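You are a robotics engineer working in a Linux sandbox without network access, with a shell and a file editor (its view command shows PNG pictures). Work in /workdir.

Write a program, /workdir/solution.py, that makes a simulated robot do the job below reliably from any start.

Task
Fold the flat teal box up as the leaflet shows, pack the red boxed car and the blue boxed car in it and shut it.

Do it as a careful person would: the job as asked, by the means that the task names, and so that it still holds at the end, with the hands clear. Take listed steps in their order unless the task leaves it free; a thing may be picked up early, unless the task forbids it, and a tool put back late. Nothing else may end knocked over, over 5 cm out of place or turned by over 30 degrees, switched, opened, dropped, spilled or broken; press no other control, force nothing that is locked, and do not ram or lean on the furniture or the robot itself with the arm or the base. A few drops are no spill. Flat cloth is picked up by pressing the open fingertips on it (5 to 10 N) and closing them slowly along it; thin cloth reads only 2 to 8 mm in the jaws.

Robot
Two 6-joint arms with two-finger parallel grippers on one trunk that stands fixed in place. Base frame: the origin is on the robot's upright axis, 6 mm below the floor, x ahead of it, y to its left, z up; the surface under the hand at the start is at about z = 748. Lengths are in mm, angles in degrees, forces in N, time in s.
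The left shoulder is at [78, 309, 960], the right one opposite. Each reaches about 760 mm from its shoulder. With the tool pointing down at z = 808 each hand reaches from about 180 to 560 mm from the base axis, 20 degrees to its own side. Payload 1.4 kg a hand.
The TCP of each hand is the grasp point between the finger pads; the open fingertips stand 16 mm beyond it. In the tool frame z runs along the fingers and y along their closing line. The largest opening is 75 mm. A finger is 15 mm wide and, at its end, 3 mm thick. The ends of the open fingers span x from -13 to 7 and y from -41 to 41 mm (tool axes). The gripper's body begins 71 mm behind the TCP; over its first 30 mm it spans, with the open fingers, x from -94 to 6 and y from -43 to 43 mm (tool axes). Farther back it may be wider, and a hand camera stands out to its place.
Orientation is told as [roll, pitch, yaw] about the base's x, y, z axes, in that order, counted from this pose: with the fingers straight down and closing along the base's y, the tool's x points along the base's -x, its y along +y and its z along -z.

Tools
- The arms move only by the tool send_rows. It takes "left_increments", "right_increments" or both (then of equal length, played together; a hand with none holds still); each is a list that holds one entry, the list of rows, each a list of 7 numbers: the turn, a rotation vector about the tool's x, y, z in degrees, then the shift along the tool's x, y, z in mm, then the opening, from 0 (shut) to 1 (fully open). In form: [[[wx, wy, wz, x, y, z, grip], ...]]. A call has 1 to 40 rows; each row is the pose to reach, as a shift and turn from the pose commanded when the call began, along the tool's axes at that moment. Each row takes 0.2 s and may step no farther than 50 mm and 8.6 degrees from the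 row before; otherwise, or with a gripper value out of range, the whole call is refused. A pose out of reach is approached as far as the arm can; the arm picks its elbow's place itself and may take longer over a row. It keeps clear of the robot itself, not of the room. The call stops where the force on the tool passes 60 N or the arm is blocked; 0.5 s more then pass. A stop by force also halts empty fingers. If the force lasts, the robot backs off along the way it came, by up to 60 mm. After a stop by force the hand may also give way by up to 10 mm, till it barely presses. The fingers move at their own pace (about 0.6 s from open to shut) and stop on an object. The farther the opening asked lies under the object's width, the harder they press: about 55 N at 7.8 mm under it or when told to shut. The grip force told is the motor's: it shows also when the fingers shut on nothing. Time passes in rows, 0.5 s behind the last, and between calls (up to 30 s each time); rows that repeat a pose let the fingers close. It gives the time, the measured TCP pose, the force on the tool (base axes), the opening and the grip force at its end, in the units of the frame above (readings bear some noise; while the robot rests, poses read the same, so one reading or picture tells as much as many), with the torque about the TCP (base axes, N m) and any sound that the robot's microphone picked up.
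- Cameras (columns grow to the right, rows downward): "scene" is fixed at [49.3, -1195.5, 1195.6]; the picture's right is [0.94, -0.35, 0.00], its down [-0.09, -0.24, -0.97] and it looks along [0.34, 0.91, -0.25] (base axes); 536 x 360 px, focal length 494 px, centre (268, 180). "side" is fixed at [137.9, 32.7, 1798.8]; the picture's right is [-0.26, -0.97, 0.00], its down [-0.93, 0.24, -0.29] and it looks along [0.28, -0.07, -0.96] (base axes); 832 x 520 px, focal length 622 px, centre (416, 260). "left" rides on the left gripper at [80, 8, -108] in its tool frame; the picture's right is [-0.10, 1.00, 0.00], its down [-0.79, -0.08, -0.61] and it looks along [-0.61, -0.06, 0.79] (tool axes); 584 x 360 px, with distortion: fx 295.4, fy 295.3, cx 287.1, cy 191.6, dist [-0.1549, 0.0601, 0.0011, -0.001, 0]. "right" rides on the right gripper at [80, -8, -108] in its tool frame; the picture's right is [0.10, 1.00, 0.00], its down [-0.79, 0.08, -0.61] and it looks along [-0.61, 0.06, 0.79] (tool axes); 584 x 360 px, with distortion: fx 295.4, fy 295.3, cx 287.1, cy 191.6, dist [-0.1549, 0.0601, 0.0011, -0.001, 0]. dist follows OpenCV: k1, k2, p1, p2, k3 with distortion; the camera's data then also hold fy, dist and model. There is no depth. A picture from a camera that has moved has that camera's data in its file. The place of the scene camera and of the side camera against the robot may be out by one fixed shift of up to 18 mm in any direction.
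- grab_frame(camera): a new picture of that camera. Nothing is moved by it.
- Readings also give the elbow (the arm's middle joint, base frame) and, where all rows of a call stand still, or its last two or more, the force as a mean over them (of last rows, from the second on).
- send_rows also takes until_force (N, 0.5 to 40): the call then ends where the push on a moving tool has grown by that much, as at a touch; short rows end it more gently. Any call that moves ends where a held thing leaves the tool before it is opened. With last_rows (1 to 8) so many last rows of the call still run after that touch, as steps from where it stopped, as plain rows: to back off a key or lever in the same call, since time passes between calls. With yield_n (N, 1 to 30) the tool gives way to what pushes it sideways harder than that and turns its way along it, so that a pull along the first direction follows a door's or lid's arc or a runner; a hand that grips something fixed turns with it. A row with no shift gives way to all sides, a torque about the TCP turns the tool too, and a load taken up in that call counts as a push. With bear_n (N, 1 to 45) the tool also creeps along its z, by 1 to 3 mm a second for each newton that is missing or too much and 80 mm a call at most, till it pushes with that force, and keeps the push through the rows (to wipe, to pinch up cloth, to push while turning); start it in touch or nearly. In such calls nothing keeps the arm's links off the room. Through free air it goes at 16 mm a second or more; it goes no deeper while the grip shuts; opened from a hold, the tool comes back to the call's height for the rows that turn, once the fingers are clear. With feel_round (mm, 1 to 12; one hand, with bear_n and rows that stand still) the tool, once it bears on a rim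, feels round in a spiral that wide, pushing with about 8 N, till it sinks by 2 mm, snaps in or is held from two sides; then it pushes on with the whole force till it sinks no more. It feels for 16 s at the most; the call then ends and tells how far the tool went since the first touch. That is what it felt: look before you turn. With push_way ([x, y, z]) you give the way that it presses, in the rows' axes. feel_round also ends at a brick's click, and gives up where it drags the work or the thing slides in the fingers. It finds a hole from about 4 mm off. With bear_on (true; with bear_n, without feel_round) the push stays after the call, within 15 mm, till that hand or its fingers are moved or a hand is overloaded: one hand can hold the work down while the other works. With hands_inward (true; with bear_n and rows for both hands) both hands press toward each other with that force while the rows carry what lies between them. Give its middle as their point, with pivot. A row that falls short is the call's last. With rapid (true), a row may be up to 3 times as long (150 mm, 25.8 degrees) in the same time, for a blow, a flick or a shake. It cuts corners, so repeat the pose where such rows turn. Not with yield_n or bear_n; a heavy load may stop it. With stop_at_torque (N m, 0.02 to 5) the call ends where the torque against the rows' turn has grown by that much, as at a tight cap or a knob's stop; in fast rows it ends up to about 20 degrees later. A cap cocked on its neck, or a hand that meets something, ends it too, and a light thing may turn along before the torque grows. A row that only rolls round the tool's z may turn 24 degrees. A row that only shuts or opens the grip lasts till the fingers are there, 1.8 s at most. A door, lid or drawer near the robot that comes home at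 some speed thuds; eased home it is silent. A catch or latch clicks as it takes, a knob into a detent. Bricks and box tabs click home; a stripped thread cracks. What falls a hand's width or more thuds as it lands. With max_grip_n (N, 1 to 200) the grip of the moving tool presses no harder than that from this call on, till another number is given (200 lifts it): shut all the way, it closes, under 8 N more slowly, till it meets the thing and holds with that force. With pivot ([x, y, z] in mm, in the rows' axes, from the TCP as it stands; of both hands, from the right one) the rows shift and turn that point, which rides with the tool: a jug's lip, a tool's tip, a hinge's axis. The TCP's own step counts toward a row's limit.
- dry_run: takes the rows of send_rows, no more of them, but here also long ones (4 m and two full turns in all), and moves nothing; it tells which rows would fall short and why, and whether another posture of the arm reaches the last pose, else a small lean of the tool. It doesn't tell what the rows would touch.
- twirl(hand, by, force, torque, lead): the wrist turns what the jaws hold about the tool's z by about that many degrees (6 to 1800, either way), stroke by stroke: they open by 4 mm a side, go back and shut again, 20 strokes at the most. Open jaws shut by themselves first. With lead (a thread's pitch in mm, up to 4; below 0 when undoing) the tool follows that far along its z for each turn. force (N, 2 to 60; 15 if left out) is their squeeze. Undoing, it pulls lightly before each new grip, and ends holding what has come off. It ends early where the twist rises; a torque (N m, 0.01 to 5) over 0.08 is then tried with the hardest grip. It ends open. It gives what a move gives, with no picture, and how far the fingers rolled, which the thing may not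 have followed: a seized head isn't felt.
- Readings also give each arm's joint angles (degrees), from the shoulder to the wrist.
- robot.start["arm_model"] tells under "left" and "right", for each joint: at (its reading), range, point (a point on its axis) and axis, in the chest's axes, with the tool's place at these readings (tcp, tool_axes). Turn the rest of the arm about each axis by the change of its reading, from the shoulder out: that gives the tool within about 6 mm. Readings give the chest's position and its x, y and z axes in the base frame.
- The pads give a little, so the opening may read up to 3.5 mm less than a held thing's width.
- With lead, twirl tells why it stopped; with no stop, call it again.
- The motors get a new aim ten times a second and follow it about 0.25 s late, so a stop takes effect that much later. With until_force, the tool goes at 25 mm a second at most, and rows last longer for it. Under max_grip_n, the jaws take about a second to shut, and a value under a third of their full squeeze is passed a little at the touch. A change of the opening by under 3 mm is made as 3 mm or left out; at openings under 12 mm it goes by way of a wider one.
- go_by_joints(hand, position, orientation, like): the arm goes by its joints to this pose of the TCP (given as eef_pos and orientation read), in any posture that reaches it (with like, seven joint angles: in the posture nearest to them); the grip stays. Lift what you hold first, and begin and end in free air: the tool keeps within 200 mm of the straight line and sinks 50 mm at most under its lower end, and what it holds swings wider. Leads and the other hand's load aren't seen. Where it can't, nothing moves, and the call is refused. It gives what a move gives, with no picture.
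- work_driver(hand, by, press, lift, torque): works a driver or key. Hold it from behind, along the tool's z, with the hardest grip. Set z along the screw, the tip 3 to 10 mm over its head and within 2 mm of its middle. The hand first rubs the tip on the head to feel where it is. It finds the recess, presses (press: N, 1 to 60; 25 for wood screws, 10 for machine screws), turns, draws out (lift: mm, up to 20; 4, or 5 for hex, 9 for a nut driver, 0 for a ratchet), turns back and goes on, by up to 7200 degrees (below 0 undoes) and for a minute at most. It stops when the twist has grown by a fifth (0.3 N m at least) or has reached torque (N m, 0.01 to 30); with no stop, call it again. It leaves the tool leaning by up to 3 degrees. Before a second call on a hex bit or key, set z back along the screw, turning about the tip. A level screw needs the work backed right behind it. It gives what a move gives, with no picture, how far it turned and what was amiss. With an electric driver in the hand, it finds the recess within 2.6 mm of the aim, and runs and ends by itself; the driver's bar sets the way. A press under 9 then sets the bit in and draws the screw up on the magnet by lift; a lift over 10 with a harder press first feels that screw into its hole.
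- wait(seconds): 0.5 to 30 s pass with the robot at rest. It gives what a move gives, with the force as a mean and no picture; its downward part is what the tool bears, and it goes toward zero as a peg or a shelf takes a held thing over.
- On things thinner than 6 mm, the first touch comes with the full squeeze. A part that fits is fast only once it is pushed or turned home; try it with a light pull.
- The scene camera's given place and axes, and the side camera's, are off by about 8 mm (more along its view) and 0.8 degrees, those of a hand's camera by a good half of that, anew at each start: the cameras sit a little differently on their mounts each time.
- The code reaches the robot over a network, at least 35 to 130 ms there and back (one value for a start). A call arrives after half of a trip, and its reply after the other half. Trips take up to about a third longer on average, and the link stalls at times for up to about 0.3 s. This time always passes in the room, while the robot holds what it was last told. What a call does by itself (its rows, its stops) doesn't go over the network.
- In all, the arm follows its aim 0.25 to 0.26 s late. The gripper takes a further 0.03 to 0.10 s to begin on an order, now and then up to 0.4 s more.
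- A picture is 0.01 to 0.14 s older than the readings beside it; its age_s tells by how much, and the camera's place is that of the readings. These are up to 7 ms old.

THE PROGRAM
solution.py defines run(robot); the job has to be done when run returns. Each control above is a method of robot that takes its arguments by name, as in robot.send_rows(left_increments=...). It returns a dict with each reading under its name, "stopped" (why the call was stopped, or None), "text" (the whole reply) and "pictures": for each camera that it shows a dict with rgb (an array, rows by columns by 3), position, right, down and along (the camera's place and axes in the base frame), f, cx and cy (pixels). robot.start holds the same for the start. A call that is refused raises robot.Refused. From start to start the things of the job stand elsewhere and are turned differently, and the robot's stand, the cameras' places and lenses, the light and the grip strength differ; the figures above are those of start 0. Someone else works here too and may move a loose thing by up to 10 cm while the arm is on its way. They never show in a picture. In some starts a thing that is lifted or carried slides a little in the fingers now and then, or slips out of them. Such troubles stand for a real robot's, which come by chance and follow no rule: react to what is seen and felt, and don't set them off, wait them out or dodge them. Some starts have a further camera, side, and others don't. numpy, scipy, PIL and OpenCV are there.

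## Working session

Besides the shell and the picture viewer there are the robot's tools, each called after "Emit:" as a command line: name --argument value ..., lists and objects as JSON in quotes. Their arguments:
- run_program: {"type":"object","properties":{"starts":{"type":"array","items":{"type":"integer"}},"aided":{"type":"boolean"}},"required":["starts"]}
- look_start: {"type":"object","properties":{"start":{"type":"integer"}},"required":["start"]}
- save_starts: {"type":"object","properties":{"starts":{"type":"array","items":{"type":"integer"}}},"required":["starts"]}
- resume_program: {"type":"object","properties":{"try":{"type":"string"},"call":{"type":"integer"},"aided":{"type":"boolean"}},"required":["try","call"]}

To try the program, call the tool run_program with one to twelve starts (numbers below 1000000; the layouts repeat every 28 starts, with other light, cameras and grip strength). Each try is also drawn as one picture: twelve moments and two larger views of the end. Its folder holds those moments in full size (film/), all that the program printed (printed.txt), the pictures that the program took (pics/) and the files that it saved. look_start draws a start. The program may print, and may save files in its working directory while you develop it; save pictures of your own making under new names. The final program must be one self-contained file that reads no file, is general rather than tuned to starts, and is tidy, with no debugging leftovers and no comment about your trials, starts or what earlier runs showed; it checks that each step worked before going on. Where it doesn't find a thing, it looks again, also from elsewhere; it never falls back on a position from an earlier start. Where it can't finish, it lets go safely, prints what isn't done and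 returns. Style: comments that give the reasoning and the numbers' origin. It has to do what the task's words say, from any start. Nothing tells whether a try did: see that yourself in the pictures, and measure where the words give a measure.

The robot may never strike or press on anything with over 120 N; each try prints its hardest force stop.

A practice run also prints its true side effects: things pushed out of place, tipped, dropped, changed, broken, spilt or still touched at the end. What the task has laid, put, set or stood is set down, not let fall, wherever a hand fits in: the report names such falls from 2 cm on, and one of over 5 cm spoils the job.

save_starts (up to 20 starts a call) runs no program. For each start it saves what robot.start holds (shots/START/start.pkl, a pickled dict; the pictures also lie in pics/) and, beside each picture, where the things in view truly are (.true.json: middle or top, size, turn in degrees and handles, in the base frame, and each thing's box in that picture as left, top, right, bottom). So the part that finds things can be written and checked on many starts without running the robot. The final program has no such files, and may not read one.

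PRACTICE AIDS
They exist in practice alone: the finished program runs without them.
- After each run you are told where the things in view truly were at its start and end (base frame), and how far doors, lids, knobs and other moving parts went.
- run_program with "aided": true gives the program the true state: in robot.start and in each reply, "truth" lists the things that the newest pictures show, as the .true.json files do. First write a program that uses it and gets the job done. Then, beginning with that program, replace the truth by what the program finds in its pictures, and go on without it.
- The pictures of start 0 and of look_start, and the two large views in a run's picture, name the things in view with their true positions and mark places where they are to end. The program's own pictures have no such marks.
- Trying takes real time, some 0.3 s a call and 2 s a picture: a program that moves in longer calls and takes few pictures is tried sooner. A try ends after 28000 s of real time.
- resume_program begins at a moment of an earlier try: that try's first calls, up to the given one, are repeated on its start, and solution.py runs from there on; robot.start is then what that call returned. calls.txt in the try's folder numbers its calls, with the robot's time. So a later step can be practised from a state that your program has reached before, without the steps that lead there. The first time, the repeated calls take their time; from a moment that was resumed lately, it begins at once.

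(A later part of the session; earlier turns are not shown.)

```bash
cd /workdir && cat src/e_calib.py src/f_cars.py devh.py solution.py
```

```text
# -------------------------------------------------------------- calibration

def finger_outline(s):
    """Corners of the end of a fully open finger; the first is its very tip."""
    return np.array([(x, s * (38.2 + y), z)
                     for z, front, back, thick in ((16, 4, -3, 2.2), (0, 4.5, -20, 5), (-12, 5, -32, 8.5))
                     for x in (front, back) for y in (0, thick)])


def find_fingertips(views):
    """Pairs of a fingertip and its pixel.  Over many views the fingers stay
    dark and grey, while what lies behind them averages bright and coloured."""
    view = views[0]
    image = np.mean([abs(v.cyan) + 0.3 * np.minimum(v.rgb.max(2), 130) for v in views], axis=0)
    place, axes = view.arm.mount(0 * ERROR_SPREAD)
    tips, reach = [], 32
    for s in (-1, 1):
        pixels = view.in_lens((finger_outline(s) - place) @ axes)
        left, top = pixels[0].astype(int) - (22, 10)
        finger = np.ones((34 * 8, 44 * 8), np.float32)
        cv2.fillConvexPoly(finger, cv2.convexHull(((pixels - (left, top) + 0.5) * 8).astype(np.int32)), 0)
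        scores = cv2.matchTemplate(image[top - reach:top + 34 + reach, left - reach:left + 44 + reach],
                                   cv2.resize(finger, (44, 34), interpolation=cv2.INTER_AREA), cv2.TM_CCOEFF_NORMED)
        _, score, _, at = cv2.minMaxLoc(cv2.resize(scores, None, fx=8, fy=8, interpolation=cv2.INTER_CUBIC))
        DEV.tips.append(score)  #dev
        if score > 0.8:
            tips.append((finger_outline(s)[0], pixels[0] + (np.array(at) + 0.5) / 8 - 0.5 - reach))
    return tips


def calibrate(arms, surveys):
    """Set the arms' errors so that all (view, fit) pairs of a survey see the
    blank in one level frame.  Returns the last survey's frame and how many
    standard deviations each of its views is off."""
    sights = []
    for k, survey in enumerate(surveys):
        for view, fit in survey:
            # Play in the joints adds 0.15 degrees and 0.6 mm to a fit's own doubt.
            doubt = fit.covariance[:6, :6] + np.diag(vec(.15, .15, .15, .6, .6, .6) ** 2)
            sights.append((k, view, fit, view.arm.error_terms(view.q), np.linalg.inv(np.linalg.cholesky(doubt))))
    views = {arm: [sight[1] for sight in sights if sight[1].arm is arm] for arm in arms}
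    tips = {arm: find_fingertips(views[arm]) for arm in arms}
    guesses = [survey[-1][1].frame for survey in surveys]

    def unpack(x):
        errors, height, shifts = np.split(x, [2 * len(ERROR_SPREAD), 2 * len(ERROR_SPREAD) + 1])
        return (dict(zip(arms, errors.reshape(2, -1) * ERROR_SPREAD)),
                [Frame(np.r_[guess.origin[:2] + shift[:2], guesses[0].origin[2] + height], guess.yaw + shift[2])
                 for guess, shift in zip(guesses, shifts.reshape(-1, 3))])

    def misfits(x):
        errors, frames = unpack(x)
        mounts = {arm: arm.mount(errors[arm]) for arm in arms}
        result = []
        for k, view, fit, terms, whiten in sights:
            p, R = view.arm.chain(view.q + (errors[view.arm][:18].reshape(3, 6) * terms).sum(0))[:2]
            place, axes = mounts[view.arm]
            change = R @ axes @ view.axes.T
            result.append(whiten @ np.r_[rotvec(change @ fit.axes @ frames[k].axes.T),
                                         p + R @ place + change @ (view.tip - view.eye)
                                         - frames[k].to_base((view.tip - fit.origin) @ fit.axes)])
        for arm, (place, axes) in mounts.items():
            result += [(views[arm][0].in_lens((tip - place) @ axes) - pixel) / 0.3 for tip, pixel in tips[arm]]
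        return result + [x[:2 * len(ERROR_SPREAD)]]

    x = np.r_[np.concatenate([arm.errors / ERROR_SPREAD for arm in arms]), np.zeros(1 + 3 * len(surveys))]
    for _ in range(3):
        now = np.concatenate(misfits(x))
        J = np.array([np.concatenate(misfits(x + 0.01 * e)) - now for e in np.eye(len(x))]).T / 0.01
        x -= np.linalg.lstsq(J, now, rcond=None)[0]
    errors, frames = unpack(x)
    for arm in arms:
        arm.recalibrate(errors[arm])
    return frames[-1], [norm(m) for m, sight in zip(misfits(x), sights) if sight[0] == len(surveys) - 1]


# ---------------------------------------------------------- seeing the cars

Car = namedtuple('Car', 'place yaw length score')
CAR_LENGTH, CAR_HEIGHT = 86, 28             # middle of the sizes; the width is 0.42 of the length
# Points along the four sides of a carton, in lengths, with their outward normals.
CAR_RIM = np.array([(a, s * 0.21, 0, s) for s in (-1, 1) for a in np.linspace(-0.43, 0.43, 6)]
                   + [(s * 0.5, a, s, 0) for s in (-1, 1) for a in np.linspace(-0.16, 0.16, 6)])


def car_tint(view, colour):
    """High on the carton, also under glare; low on the wood and its shadows."""
    r, g, b = np.moveaxis(cv2.GaussianBlur(view.rgb, (0, 0), 0.7), 2, 0)
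    if colour == 'red':
        return (r - g - 1.2 * np.maximum(g - b, 0)) / (r + g + 150)
    return (b - np.maximum(g, r - 40)) / (b + g + 40)


def car_scores(tints, places, yaw, length, margin):
    """How well a carton shows at each of the places, from 0 to 1."""
    axes = turn(Z * yaw)[:, :2]
    rim, out = places[:, None] + length * CAR_RIM[:, :2] @ axes.T, CAR_RIM[:, 2:] @ axes.T
    top = places[:, None] + Z * CAR_HEIGHT + np.outer((-.46, .46, -.37, .37), length * axes[:, 0])
    total = weight = 0
    for view, tint in tints.items():
        # The outline runs along the foot of the sides in view and the top of the others.
        outline = rim + Z * CAR_HEIGHT * (np.sum((view.eye - rim) * out, axis=2, keepdims=True) < 0)
        pixels = view.pixels(np.hstack([outline - margin * out, outline + 1.5 * margin * out, top]))
        inside, outside, ends, panel = np.split(
            map_coordinates(tint, np.moveaxis(pixels, -1, 0)[::-1], order=1), [24, 48, 50], axis=1)
        free = view.lookup(view.free, pixels)
        sides = (np.tanh((inside - outside) / 0.1) * free[:, :24]).reshape(-1, 4, 6).mean(2)
        # The top has a white panel between coloured ends.
        printed = (np.tanh((ends - panel) / 0.1) * free[:, 50:]).mean(1)
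        total = total + np.c_[sides, printed]
        weight = weight + np.c_[free[:, :24].reshape(-1, 4, 6).mean(2), free[:, 50:].mean(1)]
    marks = np.sort(total / np.maximum(weight, 1), axis=1)
    return marks @ vec(.3, .25, .2, .15, .1)         # the weak marks tell a carton from a mat's corner


def find_car(views, colour, near, reach):
    """The likeliest carton of that colour within `reach` of `near`, at its height."""
    def grid(centre, half, step):
        steps = np.arange(-half, half + 0.1, step)
        return centre + np.array([(x, y, 0) for x in steps for y in steps])

    tints, places = {view: car_tint(view, colour) for view in views}, grid(near, reach, 5)
    places = places[np.any([view.lookup(cv2.dilate(tint, np.ones((35, 35))) * view.free > 0.07,
                                        view.pixels(places + Z * CAR_HEIGHT / 2))
                            for view, tint in tints.items()], axis=0)]
    best = Car(near, 0, CAR_LENGTH, 0)
    if len(places) == 0:
        return best
    yaws = np.arange(0, 180, 10)
    scores = np.array([car_scores(tints, places, yaw, CAR_LENGTH, 3.5) for yaw in yaws])
    for _ in range(3):
        k, at = np.unravel_index(scores.argmax(), scores.shape)
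        fine = grid(places[at], 6, 1.5)
        for yaw in yaws[k] + np.arange(-7.5, 8, 2.5):
            for length in CAR_LENGTH + vec(-7, -3.5, 0, 3.5, 7):
                found = car_scores(tints, fine, yaw, length, 1.5)
                if found.max() > best.score:
                    best = Car(fine[found.argmax()], yaw, length, found.max())
        scores[:, np.linalg.norm(places - places[at], axis=1) < 12] = -1
    return best

"""development hooks: logging, truth, checkpoints"""
import pickle, numpy as np
from lib0 import SHORT
np.set_printoptions(precision=1,suppress=True,linewidth=170)
def load(path):
    f=open(path,'rb'); L=[]
    while 1:
        try: L.append(pickle.load(f))
        except EOFError: return L
class Counted:
    def __init__(s,r): s._r=r; s.start=r.start; s.Refused=r.Refused; DEV.take(r.start)
    def __getattr__(s,k):
        f=getattr(s._r,k)
        def g(**a):
            DEV.n+=1; r=f(**a); DEV.take(r); return r
        return g
class Dev:
    n=0; t=0; tips=[]; ang={}; seen={}; box=None; cars=[]; truth=[]; verbose=True; dry=False
    def take(s,r):
        s.t=r.get('t',s.t); s.truth=r.get('truth',[]); cars=[]
        for t in s.truth:
            n=t['name']
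            if n=='flat teal box': s.box=[*t['centre'],(t['yaw']+270)%360-180,t['tilt']]
            elif n[14:] in SHORT: s.ang[SHORT[n[14:]]]=t['now']
            elif n=='boxed car': cars.append(t)
        s.cars=cars
    def dump(s,name,x):
        if not s.dry:
            with open(name,'ab') as f: pickle.dump(x,f)
    def say(s,*a):
        if not s.dry:
            with open('dev.txt','a') as f: print(f'{s.n} {s.t:.0f}s',*a,file=f)
    def log(s,link,todo):
        r=link.reply; note=[l for l in r['text'].split('\n') if not l.startswith(('stops so far','t:','left_','right_','left joints','right joints','chest','truth'))]
        if note: s.say('NOTE',note)
        s.dump('log.pkl',dict(n=s.n,t=r['t'],**{a.name:dict(frm=a.sent,path=np.array([q for q,_ in todo.get(a,[])[:40]]),q=a.q,w=a.width,bias=a.bias,F=r[a.name+'_ft_force'],tip=a.tip()) for a in link.arms}))
    def note(s,tag,arm=None,side=None):
        ch=' '.join(f'{k}{v:.0f}' for k,v in sorted(s.ang.items()) if abs(v-s.seen.get(k,0))>1.5 and not s.seen.update({k:v}))
        b=s.box and ' '.join(f'{x:.0f}' for x in s.box)
        s.say(tag,*([arm.tip(side),arm.width] if arm else []),'' if b==s.seen.get('box') else f'<{b}>',ch); s.seen['box']=b
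    def save(s,job,name):
        if s.dry: return
        l=job.link; r,rep=l.robot,l.reply; l.robot=l.reply=None
        pickle.dump((job,s.n,s.ang),open(f'state_{name}.pkl','wb')); l.robot,l.reply=r,rep; s.say('SAVED',name)
    def restore(s,robot,path):
        job,s.n,ang=pickle.load(open(path,'rb')); s.ang.update(ang); job.link.robot=Counted(robot); job.link.reply=robot.start; return job
DEV=Dev()
import sys; sys.path.insert(0,'/workdir')
from box import *
from devh import *
def view(arm,target,cam,lean,toward,dist):
    s=arm.sign; Rr=tool(s*cam,lean,s*toward); eye=vec(target[0],s*target[1],740)-Rr@vec(-.38,0,.925)*dist
    return Pose(eye-Rr@vec(80,0,-108),Rr,75,np.zeros(6))
def run(robot):
    l=Link(Counted(robot)); DEV.dump('start.pkl',{k:v for k,v in robot.start.items() if k!='pictures'}); box=DEV.box; cars=sorted(DEV.cars,key=lambda t:-t['centre'][1])
    PARK=((430,225),160,15,160,380)
    l.travel({a:view(a,*PARK) for a in l.arms})
    for a in l.arms:
        s=a.sign; c=cars[0 if s>0 else -1]['centre']; c=(c[0],s*c[1]); F=Frame(vec(*box[:3]),box[3]); B=lambda u,v:F.to_base((u,s*v,0))[:2]*[1,s]
        for k,v in enumerate((PARK,((430,50),135,15,135,390),((430,30),85,12,110,360),((420,0),185,18,125,340),(B(-20,20),150,12,130,250),(B(30,0),110,30,110,260),(c,175,10,170,300),(c,110,10,150,280))):
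            try: a.travel(view(a,*v))
            except Trouble as e: DEV.say(a.name,k,e); continue
            DEV.dump('looks.pkl',dict(h=a.name,k=k,c=l.picture(a),q=a.q,w=a.width,truth=DEV.truth,box=DEV.box))
        a.travel(view(a,*PARK))
```

```bash
cd /workdir && cat core.py steps.py
```

```text
from vis0 import *
from tips import mount,find_tip,finger_pts,PAR
from scipy.optimize import least_squares
import os
np.set_printoptions(precision=1,suppress=True,linewidth=170)
def rv(w): return Rot.from_rotvec(w,degrees=True).as_matrix()
def unrv(R): return Rot.from_matrix(R).as_rotvec(degrees=True)
def grav(K,q):
    p,R,P,A=K.fk(q,True)
    ms=[(1.0,(P[1]+P[2])/2,1),(1.0,(P[2]+P[3])/2,2),(0.4,(P[3]+P[4])/2,3),(0.4,P[5],4),(0.8,p+R@[-40,0,-85],5)]
    return np.array([sum(A[j]@np.cross(c-P[j],[0,0,-9.81*m]) for m,c,k in ms if k>=j) for j in range(6)])/1000
QM=np.array([25,40,95,45,90,0.]); GM=np.array([0,7,4,1,0,0.])
SIG=np.r_[1.5,1.5,1.5,4,2,4, .5,1,.5,.5,.5,.2, 1e-3,.08,.1,.4,.6,.1, 4,4,4,.4,.4,.4]
TIP=np.array([0,0,16.]); KJ=np.array([80,80,80,10,10,10.])
DRY=[]
class Hand:
    def __init__(s,start,h):
        s.h=h; s.sg=1 if h=='left' else -1; s.K=Kin(start,h); s.x=np.zeros(24); s.q=s.K.at.copy(); s.read(start)
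        s.cmd=s.raw; s.qc=s.q.copy(); s.grip=min(1,s.w/75); s.aim=s.pose(); s.W=np.zeros(6); s.bias=np.zeros(6)
    def read(s,r):
        h=s.h; s.raw=np.array(r[h+'_eef_pos'],float),rpy(*r[h+'_orientation']); s.w=r[h+'_grip_width']; s.F=np.array(r[h+'_ft_force'])
        s.q=s.K.ik(*s.raw,np.array(r[h+'_joint angles'])[s.K.idx])[0]
    def feat(s,q): return np.radians(q-QM),grav(s.K,q)-GM*np.sign(grav(s.K,QM))
    def dq(s,q,x=None,f=None):
        x=s.x if x is None else x; e,g=s.feat(q) if f is None else f
        return x[:6]+x[6:12]*e+x[12:18]*g
    def pose(s,q=None,x=None,f=None):
        q=s.q if q is None else q; return s.K.fk(q+s.dq(q,x,f))
    def mnt(s,x=None):
        x=s.x if x is None else x; Rm,pm=mount(s.h); return Rm@rv(x[21:24]),pm+x[18:21]
    def cam(s,q=None,x=None,f=None):
        p,R=s.pose(q,x,f); Rm,pm=s.mnt(x); return R@Rm,p+R@pm
    def solve(s,p,R,q0):
        qt,e,_=s.K.ik(p,R,q0+s.dq(q0)); q=qt-s.dq(qt); q=qt-s.dq(q)
        return q,e,np.minimum(q-s.K.rng[:,0],s.K.rng[:,1]-q).min()
def lerp(a,b,step,rstep):
    w=unrv(a[1].T@b[1]); n=max(1,int(np.ceil(np.linalg.norm(b[0]-a[0])/step)),int(np.ceil(np.linalg.norm(w)/rstep)),int(np.ceil(np.linalg.norm(a[3][:3]-b[3][:3])/2.5)))
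    return n,w
class Rig:
    def __init__(s,robot):
        s.r=robot; s.last=robot.start; s.H={h:Hand(robot.start,h) for h in('left','right')}; s.L=s.H['left'];s.R=s.H['right']; s.n=0; s.ang={}; s.pics=[]
        s.box={}
    def __getstate__(s): return {k:v for k,v in s.__dict__.items() if k not in('r','pics','last')}
    def save(s,name): pickle.dump(s,open(f'state_{name}.pkl','wb')); print('saved',name,'call',s.n)
    @staticmethod
    def load(robot,path):
        s=pickle.load(open(path,'rb')); s.r=robot; s.last=robot.start; s.pics=[]
        for H in s.H.values(): H.__dict__.setdefault('W',np.zeros(6)); H.__dict__.setdefault('bias',np.zeros(6))
        return s
    def play(s,P,**kw):
        C={}
        for h,path in P.items():
            H=s.H[h]; q=H.qc; C[h]=[]
            for p,R,g,W in path:
                q,e,m=H.solve(p,R,q); q=q+np.degrees(H.K.jac(q).T@W/1000/KJ)+H.bias; m=np.minimum(q-H.K.rng[:,0],H.K.rng[:,1]-q).min()
                if e>1 or m<1: raise RuntimeError(f'reach {h} {p} {torpy(R)} {q} {e} {m}')
                C[h].append((q,float(np.clip(g,0,1))))
        while any(C.values()):
            rows={}
            for h in C:
                H=s.H[h]; p0,Ra=H.cmd; rows[h+'_increments']=[[[*map(float,unrv(Ra.T@Rc)),*map(float,Ra.T@(pc-p0)),g] for (pc,Rc),g in ((H.K.fk(q),g) for q,g in C[h][:40])]]
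            if DRY:
                d=s.r.dry_run(**rows); s.n+=1
                if d['text'] not in DRY: DRY.append(d['text']); print('DRY',s.n,d['text'])
            s.last=s.r.send_rows(**rows,**kw); s.n+=1
            for H in s.H.values(): H.read(s.last)
            note=[l for l in s.last['text'].split('\n') if not l.startswith(('stops so far','t:','left_','right_','left joints','right joints','chest','truth'))]
            if note: print('NOTE',s.n,note)
            if 'commanded pose is now the measured' in s.last['text']:
                for h in C: H=s.H[h]; H.cmd=H.raw; H.qc=H.q.copy(); H.aim=H.pose(); H.W=np.zeros(6)
                if 'held thing left' not in s.last['stopped']: raise RuntimeError(f'STOP {s.n} {s.last["stopped"]}')
                k=int(s.last['stopped'].split('row ')[1].split()[0])-1; n=1+int(max(np.abs(C[h][k][0]-s.H[h].q).sum() for h in C)/4)
                C={h:[(s.H[h].q+(c[k][0]-s.H[h].q)*j/n,c[k][1]) for j in range(1,n)]+c[k:] for h,c in C.items()}
            else:
                for h in C: H=s.H[h]; H.qc=C[h][:40][-1][0]; H.cmd=H.K.fk(H.qc); C[h]=C[h][40:]
            with open('log.pkl','ab') as f: pickle.dump({h:(H.qc,H.q,H.F,s.last[h+'_torque'],H.w,s.last['t']) for h,H in s.H.items()},f)
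        for h,path in P.items(): H=s.H[h]; p,R,H.grip,H.W=path[-1]; H.aim=(p,R)
    def move(s,step=30,rstep=7,hold=0,kw={},**T):
        # each target: (p,R,g) or list of them
        T={h:[(*w,np.zeros(6))[:4] for w in (t if isinstance(t,list) else [t])] for h,t in T.items()}; M=max(map(len,T.values())); P={h:[] for h in T}
        cur={h:(*s.H[h].aim,s.H[h].grip,s.H[h].W) for h in T}
        for k in range(M):
            nx={h:t[min(k,len(t)-1)] for h,t in T.items()}; n=max(lerp(cur[h],nx[h],step,rstep)[0] for h in T)
            for h in T:
                a,b=cur[h],nx[h]; w=unrv(a[1].T@b[1])
                P[h]+=[(a[0]+(b[0]-a[0])*j/n,a[1]@rv(w*j/n),a[2]+(b[2]-a[2])*j/n,a[3]+(b[3]-a[3])*j/n) for j in range(1,n+1)]
            cur=nx
        for h in T: P[h]+=[P[h][-1]]*hold
        s.play(P,**kw)
    def jaws(s,h,g,N=200):
        H=s.H[h]; s.play({h:[(*H.aim,g,H.W)]},max_grip_n=N)
        if g==0 and N==200 and H.w>2: s.play({h:[(*H.aim,g,H.W)]*3})
    def grab(s,c):
        r=s.r.grab_frame(camera=c); s.n+=1; s.tr=r; return r['pictures'][c]
    def at(s,h,uvz,R,pt=TIP,g=0,F=(0,0,0)):
        o,B=s.box[h]; R=B@R; r=R@np.array(pt,float); F=B@np.array(F,float); return (o+B@np.array(uvz,float)-r,R,g,np.r_[F,np.cross(r,F)])
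    def force(s,h,pt=TIP):
        H=s.H[h]; J=H.K.jac(H.q); r=H.pose()[1]@np.array(pt,float); Jp=(J[:3]+np.cross(J[3:].T,r).T)/1000; w=1/np.array([.4,.4,.4,.1,.08,.08])
        return s.box[h][1].T@np.linalg.lstsq(Jp.T*w[:,None],w*KJ*np.radians(H.qc-H.bias-H.q),rcond=None)[0]
    def learn(s,h,k=1): H=s.H[h]; H.bias=H.bias+k*(H.qc-H.q-H.bias)
    def rel(s,h,pt=TIP):
        o,B=s.box[h]; p,R=s.H[h].pose(); return B.T@(p+R@np.array(pt,float)-o)
    def sight(s,h,wide=False):
        H=s.H[h]; c=s.grab(h); s.ang.update({k:v for k,v in truth(s.tr).items() if k!='box'}); o,B=s.box[h]; Rw,pw=H.cam(); Rc,pc=B.T@Rw,B.T@(pw-o); m=finger_mask(c,h,H.w,8)
        if wide: Rc=coarse(c,Rc,pc,s.ang,m)
        R2,p2,inf=fit(c,Rc,pc,s.ang,m)
        pickle.dump(dict(h=h,c=c,q=H.q,w=H.w,x=H.x,box=s.box[h],ang=dict(s.ang),truth=s.tr['truth']),open('looks.pkl','ab'))
        return dict(h=h,c=c,q=H.q.copy(),R=R2,p=p2,A=inf['A'],n=int(np.sum(abs(inf['r'])<1)),nv=inf['nv'],f=H.feat(H.q))
    def calibrate(s,views):
        tips={}
        for h,H in s.H.items():
            C=[v['c'] for v in views if v['h']==h]; m=np.percentile(np.array([c['rgb'] for c in C]),70,axis=0)
            G=np.minimum(m.max(2),130).astype(np.float32); tips[h]=np.array([find_tip(G,C[0],h,sg)[0] for sg in(-1,1)]),C[0]
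        AP=np.array([finger_pts(sg,PAR,76.4)[2:4].mean(0) for sg in(-1,1)]); o0,B0=s.box['left']; lever=np.array([0,-20,145.])
        def res(x,rep=False):
            X={'left':x[:24],'right':x[24:48]}; o=o0+x[48:51]; B=B0@rv([0,0,x[51]]); out=[]
            for v in views:
                Rw,pw=s.H[v['h']].cam(v['q'],X[v['h']],v['f']); Rc,pc=B.T@Rw,B.T@(pw-o)
                out.append(np.r_[unrv(v['R'].T@Rc)/.2,(pc+Rc@lever-v['p']-v['R']@lever)/.8])
            if rep: return np.array(out)*np.r_[[.2]*3,[.8]*3]
            for h,H in s.H.items(): out+=[X[h]/SIG,(proj(tips[h][1],*H.mnt(X[h]),AP)-tips[h][0]).ravel()/.3]
            return np.concatenate(out)
        x=least_squares(res,np.zeros(52),max_nfev=10).x
        s.L.x,s.R.x=x[:24],x[24:48]; b=(o0+x[48:51],B0@rv([0,0,x[51]])); s.box={'left':b,'right':b}
        for H in s.H.values(): H.aim=H.pose(H.qc)
        e=res(x,True); print('cal',e.std(0).round(2),'box',b[0],unrv(b[1])[2].round(2),s.L.x[:6],s.R.x[:6],s.L.x[18:21],s.R.x[18:21])
    def survey(s):
        o,B=s.box['left']; views=[]
        park={'left':(np.array([300,280,950.]),rpy(0,-10,-20),1),'right':(np.array([300,-280,950.]),rpy(0,-10,20),1)}
        s.move(**park)
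        for h,H in s.H.items():
            sg=H.sg
            for roll,pitch,yaw,z,u,v in((0,0,20,150,0,0),(25,-15,10,90,20,0),(35,10,-10,60,-20,20),(0,-30,60,70,0,0),(0,10,90,80,30,0),(-10,-5,45,60,-60,0),(15,-20,0,60,60,0)):
                R=rpy(-sg*roll,pitch,-sg*yaw); aim=o+B@[u,sg*v,0]; d=R@[-.5,0,.86]; p=aim+d/d[2]*(z+115)-R@[80,0,-108]
                q,e,m=H.solve(p,R,H.qc)
                if e>1 or m<6: print('skip',h,roll,pitch,yaw); continue
                s.move(**{h:(p,R,1)},hold=1); views.append(s.sight(h,True))
            s.move(**{h:[(H.aim[0]*[1,1,0]+[0,0,900],rpy(0,-20,-sg*20),1),park[h]]})
        s.calibrate(views)
    def look(s,h,wide=False):
        v=s.sight(h,wide); Rw,pw=s.H[h].cam(); B=Rw@v['R'].T; o=pw-B@v['p']; o0,B0=s.box[h]
        return o,B
from core import *
def tool(z,x):
    z=np.array(z,float); z/=np.linalg.norm(z); x=np.array(x,float); x-=z*(x@z); x/=np.linalg.norm(x); return np.array([x,np.cross(z,x),z]).T
U,V,Z=np.eye(3); sn,cs=lambda a:np.sin(np.radians(a)),lambda a:np.cos(np.radians(a))
SEEN={}
def T(b,tag,h=None,pt=TIP):
    t=truth(b.last); print(tag,*([b.rel(h,pt),b.H[h].w] if h else []),t.pop('box',''),' '.join(f'{k}{v:.0f}' for k,v in sorted(t.items()) if abs(v-SEEN.get(k,0))>1.5 and not SEEN.update({k:v})))
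def sync(b):
    b.grab('side'); t=truth(b.tr); t.pop('box',0); b.ang={**{k:v for k,v in b.ang.items() if abs(v)>10},**t}
def relook(b,h,wide=False):
    b.box[h]=b.look(h,wide)
    if type(b.r).__name__!='R': o,B=boxframe(b.tr); b.box[h]=(np.r_[o[:2],735.5]+[16.5,-4,-4.5],B)
def drag(b,h,xy,yaw):
    H=b.H[h]
    for it in range(4):
        o,B=b.box[h]; y0=np.degrees(np.arctan2(B[1,0],B[0,0])); d=np.array(xy)-o[:2]
        if np.linalg.norm(d)<6 and abs(yaw-y0)<2: return
        R=tool(-Z,-U); F=(0,0,-8)
        b.move(**{h:b.at(h,(0,0,50),R,g=1)},hold=1); b.move(**{h:[b.at(h,(0,0,3),R,g=1),b.at(h,(0,0,3),R,g=1,F=F)]},step=12)
        p0,R0_=H.pose(); goal=(np.r_[xy,o[2]],rv([0,0,yaw-y0])@B); b.box[h]=goal; lead=np.zeros(3)
        for k in range(3):
            b.move(**{h:b.at(h,(0,0,3),R,g=1,F=F+goal[1].T@lead)},step=8,rstep=3,hold=1)
            p,Rn=H.pose(); Q=Rn@R0_.T; now=p+Q@(o-p0); e=(goal[0]-now)*[1,1,0]; print(' drag',e)
            if np.linalg.norm(e)<4: break
            lead=lead+.2*e
        turn=unrv(Q)[2]; b.box[h]=(np.r_[now[:2],o[2]],rv([0,0,turn])@B)
        b.move(**{h:[b.at(h,(0,0,3),R,g=1,F=F),b.at(h,(0,0,3),R,g=1),b.at(h,(0,0,110),R,g=1)]},hold=1); relook(b,h,True)
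def straddle(b,h,c,n,L,cam,phi0,d,amax,N=12,Fd=18,log=True):
    # c: point of the crease (table level), n: outward unit vector
    H=b.H[h]; c=np.array(c,float); R0_=tool(-Z,cam); ax=np.cross(n,Z); side=-np.sign(R0_[:,1]@n)
    hh=L*sn(phi0)+1.5*(1-cs(phi0)); a0=-np.degrees(np.arctan(3.3/(d+L+6)))
    def geo(al):
        dl=np.degrees(np.arcsin(min(1,(hh+d*sn(al-a0))/L))); return d*cs(al)+L*cs(dl)+1.5*sn(dl),al-a0+dl
    def P(al,w,z=3,F=0,g=None): return b.at(h,c-n*d+Z*z,rotv(ax,al)@R0_,(0,side*(w/2+1),16),w/75 if g is None else g,(0,0,-F))
    w0=geo(a0)[0]; wo=min(75,w0+9); up=max(14,hh+10); top=min(100,max(70,b.rel(h)[2]))
    b.move(**{h:[P(a0,wo,top),P(a0,wo,70)]},hold=2,kw=dict(max_grip_n=N)); b.learn(h,.7); relook(b,h)
    b.move(**{h:[P(a0,wo,up)]},step=15); b.move(**{h:[P(a0,wo,3),P(a0,wo,3,Fd)]},step=6)
    if log: T(b,'down',h,(0,side*H.w/2,16))
    b.move(**{h:[P(a0,w,3,Fd) for w in np.linspace(wo,w0,4)[1:]]+[P(a0,w0,3,Fd,0)]},hold=3)
    if log: T(b,'shut',h,(0,side*H.w/2,16))
    b.move(**{h:[P(a,geo(a)[0],3,Fd,0) for a in np.linspace(a0,amax,int((amax-a0)/3)+1)[1:]]},hold=1)
    w1,ph=geo(amax)
    if log: T(b,f'top want {w1:.1f} {ph:.0f}',h,(0,side*H.w/2,16))
    b.move(**{h:[P(amax,min(75,w1+8),3,Fd),P(amax-8,min(75,w1+14),3,Fd/2),P(amax-12,75,3,0),P(amax-12,75,15),P(5,75,70)]},step=15)
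    if log: T(b,'left')
def pinchwall(b,h,c,n,L,cam,phi0,over,N=25,Fd=10,log=True):
    H=b.H[h]; c=np.array(c,float); R0_=tool(-Z,cam); ax=np.cross(n,Z); side=-np.sign(R0_[:,1]@n)
    def P(al,w,d,z=3,F=0,g=None): return b.at(h,c-n*d+Z*z,rotv(ax,al)@R0_,(0,side*(w/2+.5),16),w/75 if g is None else g,(0,0,-F))
    d=max(7,7-L*cs(phi0)); w0=d+max(0,L*cs(phi0))+2; wo=w0+7
    b.move(**{h:[P(0,wo,d,max(70,b.rel(h)[2])),P(0,wo,d,70)]},hold=2,kw=dict(max_grip_n=N)); b.learn(h,.7); relook(b,h)
    b.move(**{h:[P(0,wo,d,15)]},step=12); b.move(**{h:[P(0,wo,d,3),P(0,wo,d,3,Fd)]},step=6)
    if log: T(b,'down',h,(0,side*H.w/2,16))
    b.move(**{h:[P(0,w,min(d,w-1.5),3,Fd) for w in np.linspace(wo,3,int(wo/4))[1:]]+[P(0,3,1.5,3,Fd,0)]},hold=4)
    if log: T(b,'shut',h,(0,side*H.w/2,16))
    b.move(**{h:P(over,3,1.5,3,Fd,0)},rstep=3,hold=1)
    if log: T(b,'over %s'%unrv((b.box[h][1].T@H.pose()[1])@R0_.T),h,(0,side*H.w/2,16))
    b.move(**{h:[P(over-16,3,1.5,3,Fd,0)]},rstep=4)
    b.move(**{h:[P(over-16,20,10,3,0)]},hold=2); b.move(**{h:[P(0,20,10,70,0)]},step=15)
    if log: T(b,'left')
```

```bash
cd /workdir && cat st2.py st3.py st4.py
```

```text
from steps import *
def A(*x): return np.array(x,float)
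def unit(v): v=np.array(v,float); return v/np.linalg.norm(v)
def lean(d,t,cam):
    """tool leaning by t toward the level direction d, camera side toward cam"""
    d=unit(d); return rotv(np.cross(Z,d),t)@tool(-Z,cam)
def az(a): return A(cs(a),sn(a),0)
FING=np.array([(x,s*np.interp(z,[0,16,36,56],[2.2,5,11,19]),-z) for z in np.arange(0,60,2.) for x in np.linspace(-np.interp(z,[0,16,36,51,68],[5,20,40,55,94]),5.5,8) for s in(-1,1)])
def touch(name,ang,pt,R):
    Rp,tp=frames(ang)[name]; loc=FING@R.T@Rp; m=inpoly(loc[:,:2]+pt,PANELS[name][3]); n=Rp[:,2]
    return Rp@A(*pt,0)+tp-n*loc[m,2].max(),n
def now(b): return truth(b.last)
def hold(b,h,uv,R,F=18,look=True):
    top=b.at(h,(*uv,75),R,g=1); b.move(**{h:top},hold=2); b.learn(h,.7)
    if look: relook(b,h)
    b.jaws(h,0)
    b.move(**{h:[b.at(h,(*uv,10),R)]},step=15); b.move(**{h:[b.at(h,(*uv,3),R),b.at(h,(*uv,3),R,F=(0,0,-F))]},step=5)
    b.held=(h,uv,R)
def unhold(b,z=80):
    h,uv,R=b.held; b.move(**{h:[b.at(h,(*uv,3),R),b.at(h,(*uv,z),R)]},step=20)
def settle(b,h,tip,R,F,tol=2,cap=10,n=3,**k):
    F=np.array(F,float)
    for i in range(n):
        e=tip-b.rel(h,k.get('pt',TIP))
        if np.linalg.norm(e)<tol: break
        d=.3*e; F=F+d*min(1,2.5/np.linalg.norm(d)); F*=min(1,cap/np.linalg.norm(F)); b.move(**{h:b.at(h,tip,R,F=F,**k)},hold=1)
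    return F
def foldup(b,h,c,n,L,cam,peak,phi0):
    c=A(*c,1.5); r=L-11
    def fr(a): return n*cs(a)+Z*sn(a),Z*cs(a)-n*sn(a)
    def tip(a): e,m=fr(a); return c+r*e-3.5*m
    def R(a): return lean(n,np.interp(a,[30,120,170],[45,28,15]),cam)
    out=c+n*(L+10); b.move(**{h:b.at(h,out+Z*70,R(0),g=1)},hold=2); b.learn(h,.7); relook(b,h)
    b.jaws(h,0); b.move(**{h:b.at(h,out+Z*10,R(0))},step=15)
    b.move(**{h:[b.at(h,out,R(0),F=-2*Z),b.at(h,c+n*(L-4),R(0),F=-2*Z-2*n)]},step=4,hold=1); T(b,'under',h)
    a0=8; f=np.zeros(2)
    for a1 in (50,90,peak):
        def F(a): e,m=fr(a); return f[0]*e+(f[1]+np.interp(a,[phi0,phi0+14,160],[0,1.3,6]))*m
        b.move(**{h:[b.at(h,tip(a),R(a),F=F(a)) for a in np.linspace(a0,a1,int((a1-a0)/6)+2)[1:]]},hold=1)
        f=f+np.array(fr(a1))@(settle(b,h,tip(a1),R(a1),F(a1))-F(a1)); a0=a1; T(b,f'at {a1} {f} {tip(a1)}',h)
    s=.58*(peak-14)
    b.move(**{h:[b.at(h,tip(a),R(a),F=F(peak)@fr(peak)[1]*fr(a)[1]*np.clip((a-s)/(peak-s),0,1)) for a in np.linspace(peak,s-22,12)[1:]]},hold=1)
    b.move(**{h:b.at(h,tip(s-22)+n*35+Z*55,R(s-22))},step=20); T(b,'free')
def hand(sv): return 'left' if sv>0 else 'right'
def sidewall(b,sv):
    h,o=hand(sv),hand(-sv); nm='LS' if sv>0 else 'RS'; n=sv*V
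    b.move(**{o:b.at(o,-n*130+Z*90,lean(-n,22,-U))})
    straddle(b,h,n*76.5,n,43.5,-U,0,16,22,log=False); sync(b); print(b.ang)
    b.move(**{h:b.at(h,n*135+Z*75,lean(n,45,-U),g=1)})
    hold(b,o,(0,0),lean(-n,22,-U)); foldup(b,h,(0,76.5*sv),n,43.5,-U,128,b.ang.get(nm,0)); unhold(b); sync(b)
def ear(b,sv,su,peak=150):
    h,o=hand(sv),hand(-sv); w='LS' if sv>0 else 'RS'; nm=w[0]+('FE' if su<0 else 'BE'); n=sv*V; ph=b.ang[w]
    R=lean(n,max(12,90-ph),n); pt=(su*(65.6+36),sv*100)
    def P(a,f=0,off=0):
        p,m=touch(nm,{w:ph,nm:a},pt,R); return p-m*off,m*f
    up=R@A(0,0,-1); a0=b.ang.get(nm,0); p0=P(a0,off=8)[0]
    b.move(**{h:b.at(h,p0+up*70,R,g=1)},hold=2); b.learn(h,.7); relook(b,h)
    hold(b,o,(-su*25,-sv*15),lean(-n,22,-U))
    b.jaws(h,0); b.move(**{h:b.at(h,p0,R)},step=12); f=np.zeros(3)
    for a1 in (90,peak):
        b.move(**{h:[b.at(h,P(a)[0],R,F=P(a,1+a/100)[1]) for a in np.linspace(a0,a1,int((a1-a0)/8)+2)[1:]]},hold=1); a0=a1
        T(b,f'ear {a1} {P(a1)[0]}',h)
    F=settle(b,h,P(peak)[0],R,P(peak,2.5)[1],cap=5); T(b,f'ear {F}',h); s=.58*(peak-14)
    b.move(**{h:[b.at(h,P(a)[0],R) for a in np.linspace(peak,s-18,10)[1:]]},hold=1)
    b.move(**{h:b.at(h,P(s-18)[0]+up*70,R)},step=15); T(b,'free'); unhold(b); sync(b)
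def truecar(b,h,which):
    """car pose in this hand's frame, from the truth (development only)"""
    b.grab('side'); cars=sorted([t for t in b.tr['truth'] if t['name']=='boxed car'],key=lambda t:-t['centre'][1]); t=cars[which]
    o,B=boxframe(b.tr); o2,B2=b.box[h]; return B.T@(A(*t['centre'])-o),t['yaw']-np.degrees(np.arctan2(B[1,0],B[0,0])),t['size']
def movecar(b,h,c,yaw,c2,yaw2,lift=8):
    H=b.H[h]; best=None
    for k in (0,180):
        for k2 in (0,180):
            d=(yaw2+k2-yaw-k+180)%360-180
            if abs(d)>90: continue
            R1,R2=tool(-Z,az(yaw+k)),tool(-Z,az(yaw2+k2)); m=min(H.solve(*b.at(h,(*p[:2],8),R)[:2],H.qc)[2] for p,R in((c,R1),(c2,R2)))
            if best is None or m>best[0]: best=(m,R1,R2)
    _,R1,R2=best; P=lambda p,z,R,g:b.at(h,(*p[:2],z),R,g=g)
    b.move(**{h:P(c,70,R1,1)},hold=2); b.learn(h,.7); b.move(**{h:P(c,8,R1,1)},step=15); b.move(**{h:P(c,8,R1,0)},hold=5,kw=dict(max_grip_n=9)); print('car w',H.w)
    b.move(**{h:[P(c,8+lift,R1,0),P(c2,8+lift,R2,0)]},step=15); print('car w',H.w,b.force(h)); b.move(**{h:P(c2,6,R2,0)},step=4,hold=1); b.move(**{h:P(c2,7,R2,.85)},hold=2); b.move(**{h:P(c2,80,R2,.85)})
def pinchside(b,h,sv,u=15):
    w='LS' if sv>0 else 'RS'; ph=b.ang[w]; n=sv*V; R=lean(n,90-ph,-U); Rp,tp=frames(b.ang)[w]; p=Rp@A(u,sv*(76.5+18),1.5)+tp; up=-R[:,2]
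    b.move(**{h:b.at(h,p+up*65,R,g=1)},hold=2); b.learn(h,.7); relook(b,h,True)
    b.move(**{h:[b.at(h,p+up*40,R,g=.4),b.at(h,p,R,g=.4)]},step=12); b.move(**{h:b.at(h,p,R)},hold=5,kw=dict(max_grip_n=20)); T(b,'pinched',h)
    return p,R
def carry(b,h,p,R,xy,yaw):
    o,B=b.box[h]; y0=np.degrees(np.arctan2(B[1,0],B[0,0])); path=[]
    for t in np.linspace(0,1,6)[1:]:
        b.box[h]=(o+t*(A(*xy,o[2])-o),rv([0,0,t*(yaw-y0)])@B); path.append(b.at(h,p,R))
    b.move(**{h:path},step=8,rstep=3,hold=2); T(b,'carried',h)
    for k in b.box: b.box[k]=b.box[h]
CH=('FW','WT','IW')
def front1(b):
    RB=lean(az(120),52,az(210)); side=1 if (RB@V)[2]<0 else -1; lo=(0,side*37.5,16)
    P=lambda p,R=RB,F=(0,0,0):b.at('left',p,R,lo,1,F)
    b.move(left=b.at('left',(0,150,110),lean(V,20,-U)))
    p,R=pinchside(b,'right',-1); carry(b,'right',p,R,(368,35),-45)
    b.move(left=P((-140,105,65)),hold=2); b.learn('left',.7); relook(b,'left',True); b.save('p1')
    Q=lambda a:b.at('right',A(69,0,0)+rv([0,a,0])@(p-A(69,0,0)),rv([0,a,0])@R)
    b.move(right=Q(10),step=6,rstep=3,hold=1); T(b,'tipped','right')
    b.move(left=[P((-140,95,8)),P((-140,56,6))],step=10,hold=1); T(b,'under','left',lo)
    b.move(right=Q(4),step=4,rstep=2,hold=1); b.move(right=(*Q(4)[:2],.4),hold=2); b.move(right=b.at('right',p-R[:,2]*65,R,g=.4),step=15); T(b,'let go')
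    hold(b,'right',(12,-12),lean(A(1,-.7,0),27,-V+U*0),look=False); T(b,'held')
    for a in ((25,8,5),(42,17,12),(58,25,20),(72,32,27),(84,38,32)):
        Rp,tp=frames(dict(zip(CH,a)))['IW']; t=Rp@A(-146,52,-6)+tp
        b.move(left=P(t,F=Rp[:,2]*2),step=8,hold=1); T(b,f'{a} {t}','left',lo)
    for a in ((58,25,20),(25,8,5)):
        Rp,tp=frames(dict(zip(CH,a)))['IW']; t=Rp@A(-146,52,-6)+tp; b.move(left=P(t),step=10)
    b.move(left=[P(t+A(0,50,0)),P(t+A(0,50,30))],step=15); T(b,'free')
def front2(b,v0=12):
    h='left'; R=lambda l:rv([0,-l,0])@lean(V,15,-V); side=1 if R(0)[0,1]>0 else -1
    def P(t,l,w=0,F=(0,0,0),g=None): return b.at(h,t,R(l),(0,side*(w/2+1)*(w>0),16),w/75 if g is None else g,F)
    def C(a,l,r=32): return touch('IW',dict(zip(CH,a)),(-118.8-r,v0),R(l))
    def face(a,r=32):
        Rp,tp=frames(dict(zip(CH,a)))['IW']; return Rp@A(-118.8-r,v0,-1.2)+tp,Rp[:,2]
    f0=b.ang.get('FW',50); t0=C((f0-12,0,0),20)[0]
    b.move(left=[b.at(h,(-150,110,110),lean(az(150),25,az(240)),g=1),P(t0+A(-10,10,60),15,g=1)],hold=2); b.learn(h,.7); relook(b,h,True)
    b.jaws(h,0); b.move(left=P(t0+A(-10,0,60),15)); b.move(left=P(t0,20),step=12)
    for a,l in (((f0,1,1),20),((70,9,8),20),((81,20,18),18),((84,35,30),10),((82,52,46),0)):
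        t,n=C(a,l); b.move(left=P(t,l,F=n*np.interp(sum(a),[50,120,180],[0,2,3])),step=6,hold=1); T(b,f'{a} {t}',h)
    t,n=face(a); b.move(left=P(t,-2,F=n*3)); b.move(left=[P(t,-2,w,n*3) for w in range(8,57,8)],hold=1,kw=dict(max_grip_n=25)); b.move(left=P(t,20,56,n*3),rstep=4,hold=1); T(b,'opened',h,(0,side*28,16))
    for a,l in (((90,55,50),20),((90,62,62),14),((90,68,75),8),((90,70,88),3),((90,72,98),0)):
        t,n=face(a); w=(t[0]+70.5)/cs(l)-1; b.move(left=P(t,l,w,n*4+U*3),step=5,hold=2); T(b,f'{a} {t} {w:.0f}',h,(0,side*(b.L.w/2+1),16))
    b.move(left=P(A(-59.5,v0,13),0,10,g=0),step=4,hold=5); T(b,'shut',h,(0,side*(b.L.w/2+1),16)); b.save('f2')
    b.move(left=P(A(-55,v0,13),0,20),hold=3); T(b,'eased',h)
from st2 import *
def wallpose(sv,ph,u,beta,a=14):
    w='LS' if sv>0 else 'RS'; Rp,tp=frames({w:ph})[w]
    return Rp@A(u,sv*(76.5+a),1.5)+tp, rv([-sv*(90-ph),0,0])@rv([0,beta,0])@tool(-Z,-U)
def pinch(b,h,sv,u,beta,N=50):
    p,R=wallpose(sv,b.ang['LS' if sv>0 else 'RS'],u,beta); up=-R[:,2]
    b.move(**{h:b.at(h,p+up*70,R,g=1)},hold=2); b.learn(h,.7); relook(b,h,True)
    b.move(**{h:[b.at(h,p+up*45,R,g=.4),b.at(h,p,R,g=.4)]},step=12,kw=dict(max_grip_n=200)); b.jaws(h,0,N); b.move(**{h:b.at(h,p,R)},hold=2); T(b,'pinched',h)
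    return p,R
def overbend(b,sv,peak=150):
    h,o=hand(sv),hand(-sv); n=sv*V; c=A(0,76.5*sv,1.5); r=34
    def fr(a): return n*cs(a)+Z*sn(a),Z*cs(a)-n*sn(a)
    def tip(a): e,m=fr(a); return c+r*e-3*m
    def R(a): return lean(n,np.interp(a,[30,120,170],[45,28,15]),-U)
    F=lambda a:fr(a)[1]*np.interp(a,[65,133,140,150,160],[0,4.5,9,15,18])
    b.move(**{h:b.at(h,tip(45)+Z*65,R(45),g=1),o:b.at(o,-n*100+Z*90,lean(-n,22,-U),g=1)},hold=2); b.learn(h,.7); relook(b,h); b.jaws(h,0)
    hold(b,o,(0,-25*sv),lean(-n,22,-U))
    b.move(**{h:[b.at(h,tip(a),R(a),F=F(a)) for a in range(45,peak+1,5)]},step=12,hold=2); T(b,'peak',h)
    b.move(**{h:[b.at(h,tip(a),R(a),F=F(a)*.5) for a in range(peak,59,-8)]+[b.at(h,tip(60)+Z*65,R(60))]},step=12,hold=1); T(b,'free'); unhold(b); sync(b)
def roll(b,v0=25):
    h='left'; R=lambda l:rv([0,-l,0])@lean(V,np.interp(l,[20,36],[15,8]),-V); side=1 if R(0)[0,1]>0 else -1
    def P(t,l,w=0,F=(0,0,0),g=None): return b.at(h,t,R(l),(0,side*(w/2+1)*(w>0),16),w/75 if g is None else g,F)
    def C(a,l,r=32): return touch('IW',dict(zip(CH,a)),(-118.8-r,v0),R(l))
    def face(a,r=32):
        Rp,tp=frames(dict(zip(CH,a)))['IW']; return Rp@A(-118.8-r,v0,-1.2)+tp,Rp[:,2]
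    b.move(left=P((-178,v0,65),25,g=1),hold=2); b.learn(h,.7); relook(b,h,True); b.jaws(h,0)
    p,Rw=wallpose(-1,80,35,10); b.move(right=b.at('right',p,Rw),rstep=4); Q=lambda a,F=0:b.at('right',A(69,0,0)+rv([0,a,0])@(p-A(69,0,0)),rv([0,a,0])@Rw,F=-F*Z)
    b.move(right=Q(15),step=6,rstep=3,hold=1); T(b,'tipped','right')
    b.move(left=[P((-168,v0,35),30),P((-160,v0,18),36),P((-139,v0,16),36)],step=10,hold=1); T(b,'under',h)
    b.move(right=Q(0,2),step=4,rstep=2,hold=1); T(b,'down','right')
    for a,l in (((25,3,2),36),((45,3,2),34),((70,3,2),28)):
        t,n=face(a,25); b.move(left=P(t,l,F=n*2),step=6,hold=1)
    b.move(right=b.at('right',*wallpose(-1,94,35,10),F=-5*Z),rstep=3,hold=1); T(b,'upright'); need(b,FW=(50,90)); b.save('f1')
def roll2(b,v0=25):
    h='left'; R=lambda l:rv([0,-l,0])@lean(V,np.interp(l,[20,36],[15,8]),-V); side=1 if R(0)[0,1]>0 else -1
    def P(t,l,w=0,F=(0,0,0),g=None): return b.at(h,t,R(l),(0,side*(w/2+1)*(w>0),16),w/75 if g is None else g,F)
    def C(a,l,r=32): return touch('IW',dict(zip(CH,a)),(-118.8-r,v0),R(l))
    def face(a,r=32):
        Rp,tp=frames(dict(zip(CH,a)))['IW']; return Rp@A(-118.8-r,v0,-1.2)+tp,Rp[:,2]
    f=np.zeros(3)
    def go(t,l,w,F,tag):
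        b.move(left=P(t,l,w,F+f),step=5,hold=1); pt=(0,side*(b.L.w/2+1)*(w>0),16); T(b,f'{tag} {t} {f}',h,pt)
        f[:]=f*.8+.25*(t-b.rel(h,pt)); f[:]*=min(1,8/np.linalg.norm(f))
    for a,l,F in (((90,8,6),20,3),((90,30,12),18,5),((90,55,12),10,6),((90,80,12),0,6)):
        t,n=C(a,l,18); go(t,l,0,n*F,a)
    f[:]=0; go(A(-55,v0,48),0,0,-Z*7,'near'); go(A(-55,v0,47),0,0,-Z*18,'press'); f[:]=0
    a=(90,84,12); t,n=face(a); go(t,-2,0,n*4,'out'); b.move(left=[P(t,-2,w,n*4+f) for w in range(8,57,8)],hold=1); go(t,15,56,n*4,'opened')
    for a,l in (((90,88,22),15),((90,88,37),12),((90,88,52),8),((90,85,70),3),((90,72,95),0)):
        t,n=face(a); w=(t[0]+70.5)/cs(l)-1; go(t,l,w,n*4+U*3,a)
    b.move(left=P(A(-59.5,v0,15),0,10,f,g=0),step=4,hold=5,kw=dict(max_grip_n=30)); T(b,'shut',h,(0,side*(b.L.w/2+1),16)); b.save('f2')
    b.move(left=P(A(-55,v0,15),0,20),hold=3); T(b,'eased',h)
def need(b,**k):
    if type(b.r).__name__=='R': return
    sync(b)
    for n,(lo,hi) in k.items():
        if not lo<=b.ang.get(n,0)<=hi: raise RuntimeError(f'{n} {b.ang}')
def ear2(b,sv,su,peak=140):
    h,o=hand(sv),hand(-sv); w='LS' if sv>0 else 'RS'; nm=w[0]+('FE' if su<0 else 'BE'); n=sv*V; ph=b.ang[w]
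    R=lambda a:lean(az(135),np.interp(a,[0,40,110],[18,22,8]),az(np.interp(a,[40,130],[265,215]))); pt=lambda a:(su*(65.6+45),sv*(76.5+np.interp(a,[50,100],[15,22])))
    def P(a,f=0,off=0):
        p,m=touch(nm,{w:ph,nm:a},pt(a),R(a)); return p-m*off,m*f
    a0=b.ang.get(nm,0); p0=P(a0,off=8)[0]; up=-R(a0)[:,2]
    b.move(**{h:b.at(h,p0+up*70,R(a0),g=1)},hold=2); b.learn(h,.7); relook(b,h,True); b.jaws(h,0)
    b.move(**{h:b.at(h,p0,R(a0))},step=12)
    for a1 in (15,50,90,peak):
        b.move(**{h:[b.at(h,P(a)[0],R(a),F=P(a,.6+max(a,0)/120)[1]) for a in np.linspace(a0,a1,int((a1-a0)/8)+2)[1:]]},hold=1); a0=a1
        T(b,f'ear {a1} {P(a1)[0]} {b.force(h)}',h)
    F=settle(b,h,P(peak)[0],R(peak),P(peak,1.8)[1],cap=4); T(b,f'ear {F}',h); s=.58*(peak-14)
    b.move(**{h:[b.at(h,P(a)[0],R(a)) for a in np.linspace(peak,s-18,10)[1:]]},hold=1)
    b.move(**{h:b.at(h,P(s-18)[0]+Z*60,R(s-18))},step=15); T(b,'free'); need(b,**{nm:(55,100)})
from st3 import *
def overbend2(b,sv):
    h,o=hand(sv),hand(-sv); n=sv*V; c=A(0,76.5*sv,1.5); r=34
    def fr(a): return n*cs(a)+Z*sn(a),Z*cs(a)-n*sn(a)
    def tip(a): e,m=fr(a); return c+r*e-3*m
    def R(a): return lean(n,np.interp(a,[30,120,170],[45,28,15]),-U)
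    F=lambda a:fr(a)[1]*np.interp(a,[65,133,140,150,160],[0,4.5,9,15,16])
    b.move(**{h:b.at(h,tip(45)+Z*65,R(45),g=1),o:b.at(o,-n*100+Z*90,lean(-n,22,-U),g=1)},hold=2); b.learn(h,.7); relook(b,h); b.jaws(h,0)
    hold(b,o,(0,-25*sv),lean(-n,22,-U))
    b.move(**{h:[b.at(h,tip(a),R(a),F=F(a)) for a in range(45,161,5)]},step=12,hold=1)
    for f in (2,4,6,8,10,12):
        T(b,'peak',h)
        if b.rel(h)[2]<17.5: break
        b.move(**{h:b.at(h,tip(160),R(160),F=F(160)-Z*f)},hold=1)
    b.move(**{h:[b.at(h,tip(a),R(a),F=F(a)*.5) for a in range(160,59,-8)]+[b.at(h,tip(60)+Z*65,R(60))]},step=12,hold=1); T(b,'free'); unhold(b); sync(b)
def roll3(b,v0=25):
    h='left'; R=lambda l:rv([0,-l,0])@lean(V,np.interp(l,[20,36],[15,8]),-V); side=1 if R(0)[0,1]>0 else -1
    def P(t,l,w=0,F=(0,0,0),g=None): return b.at(h,t,R(l),(0,side*(w/2+1)*(w>0),16),w/75 if g is None else g,F)
    def C(a,l,r=32): return touch('IW',dict(zip(CH,a)),(-118.8-r,v0),R(l))
    def face(a,r=32):
        Rp,tp=frames(dict(zip(CH,a)))['IW']; return Rp@A(-118.8-r,v0,-1.2)+tp,Rp[:,2]
    S=lambda t:T(b,t,h,(0,side*(b.L.w/2+1)*(b.L.w>1),16))
    for a,l in (((90,8,6),20),((90,25,15),18),((90,45,20),10),((90,72,18),0)):
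        t,n=C(a,l); b.move(left=P(t,l,F=n*3.5),step=6,hold=1); S(a)
    t,n=face(a); b.move(left=P(t,-2,F=n*4)); b.move(left=[P(t,-2,w,n*4) for w in range(8,57,8)],hold=1); b.move(left=P(t,15,56,n*4),rstep=4,hold=1); S('opened'); b.save('f1b')
    for a,l in (((90,82,25),15),((90,82,42),12),((90,82,61),8),((90,80,78),3),((90,72,98),0)):
        t,n=face(a); w=(t[0]+70.5)/cs(l)-1; b.move(left=P(t,l,w,n*4+U*2-Z*3),step=5,hold=1); S(a)
    def Q(z,g,F=0,l=0): return b.at(h,(-65,v0,z),R(l),TIP,g,-F*Z)
    b.move(left=Q(15,0,5),hold=5,kw=dict(max_grip_n=20)); S('shut'); b.save('f2')
    for F in (12,20,28):
        b.move(left=Q(12,0,F),step=3,hold=1); S(f'push {F}')
    b.move(left=Q(b.rel(h)[2],0,0),hold=1); b.move(left=Q(b.rel(h)[2],.3,0),hold=3); S('rel'); b.save('f3')
```

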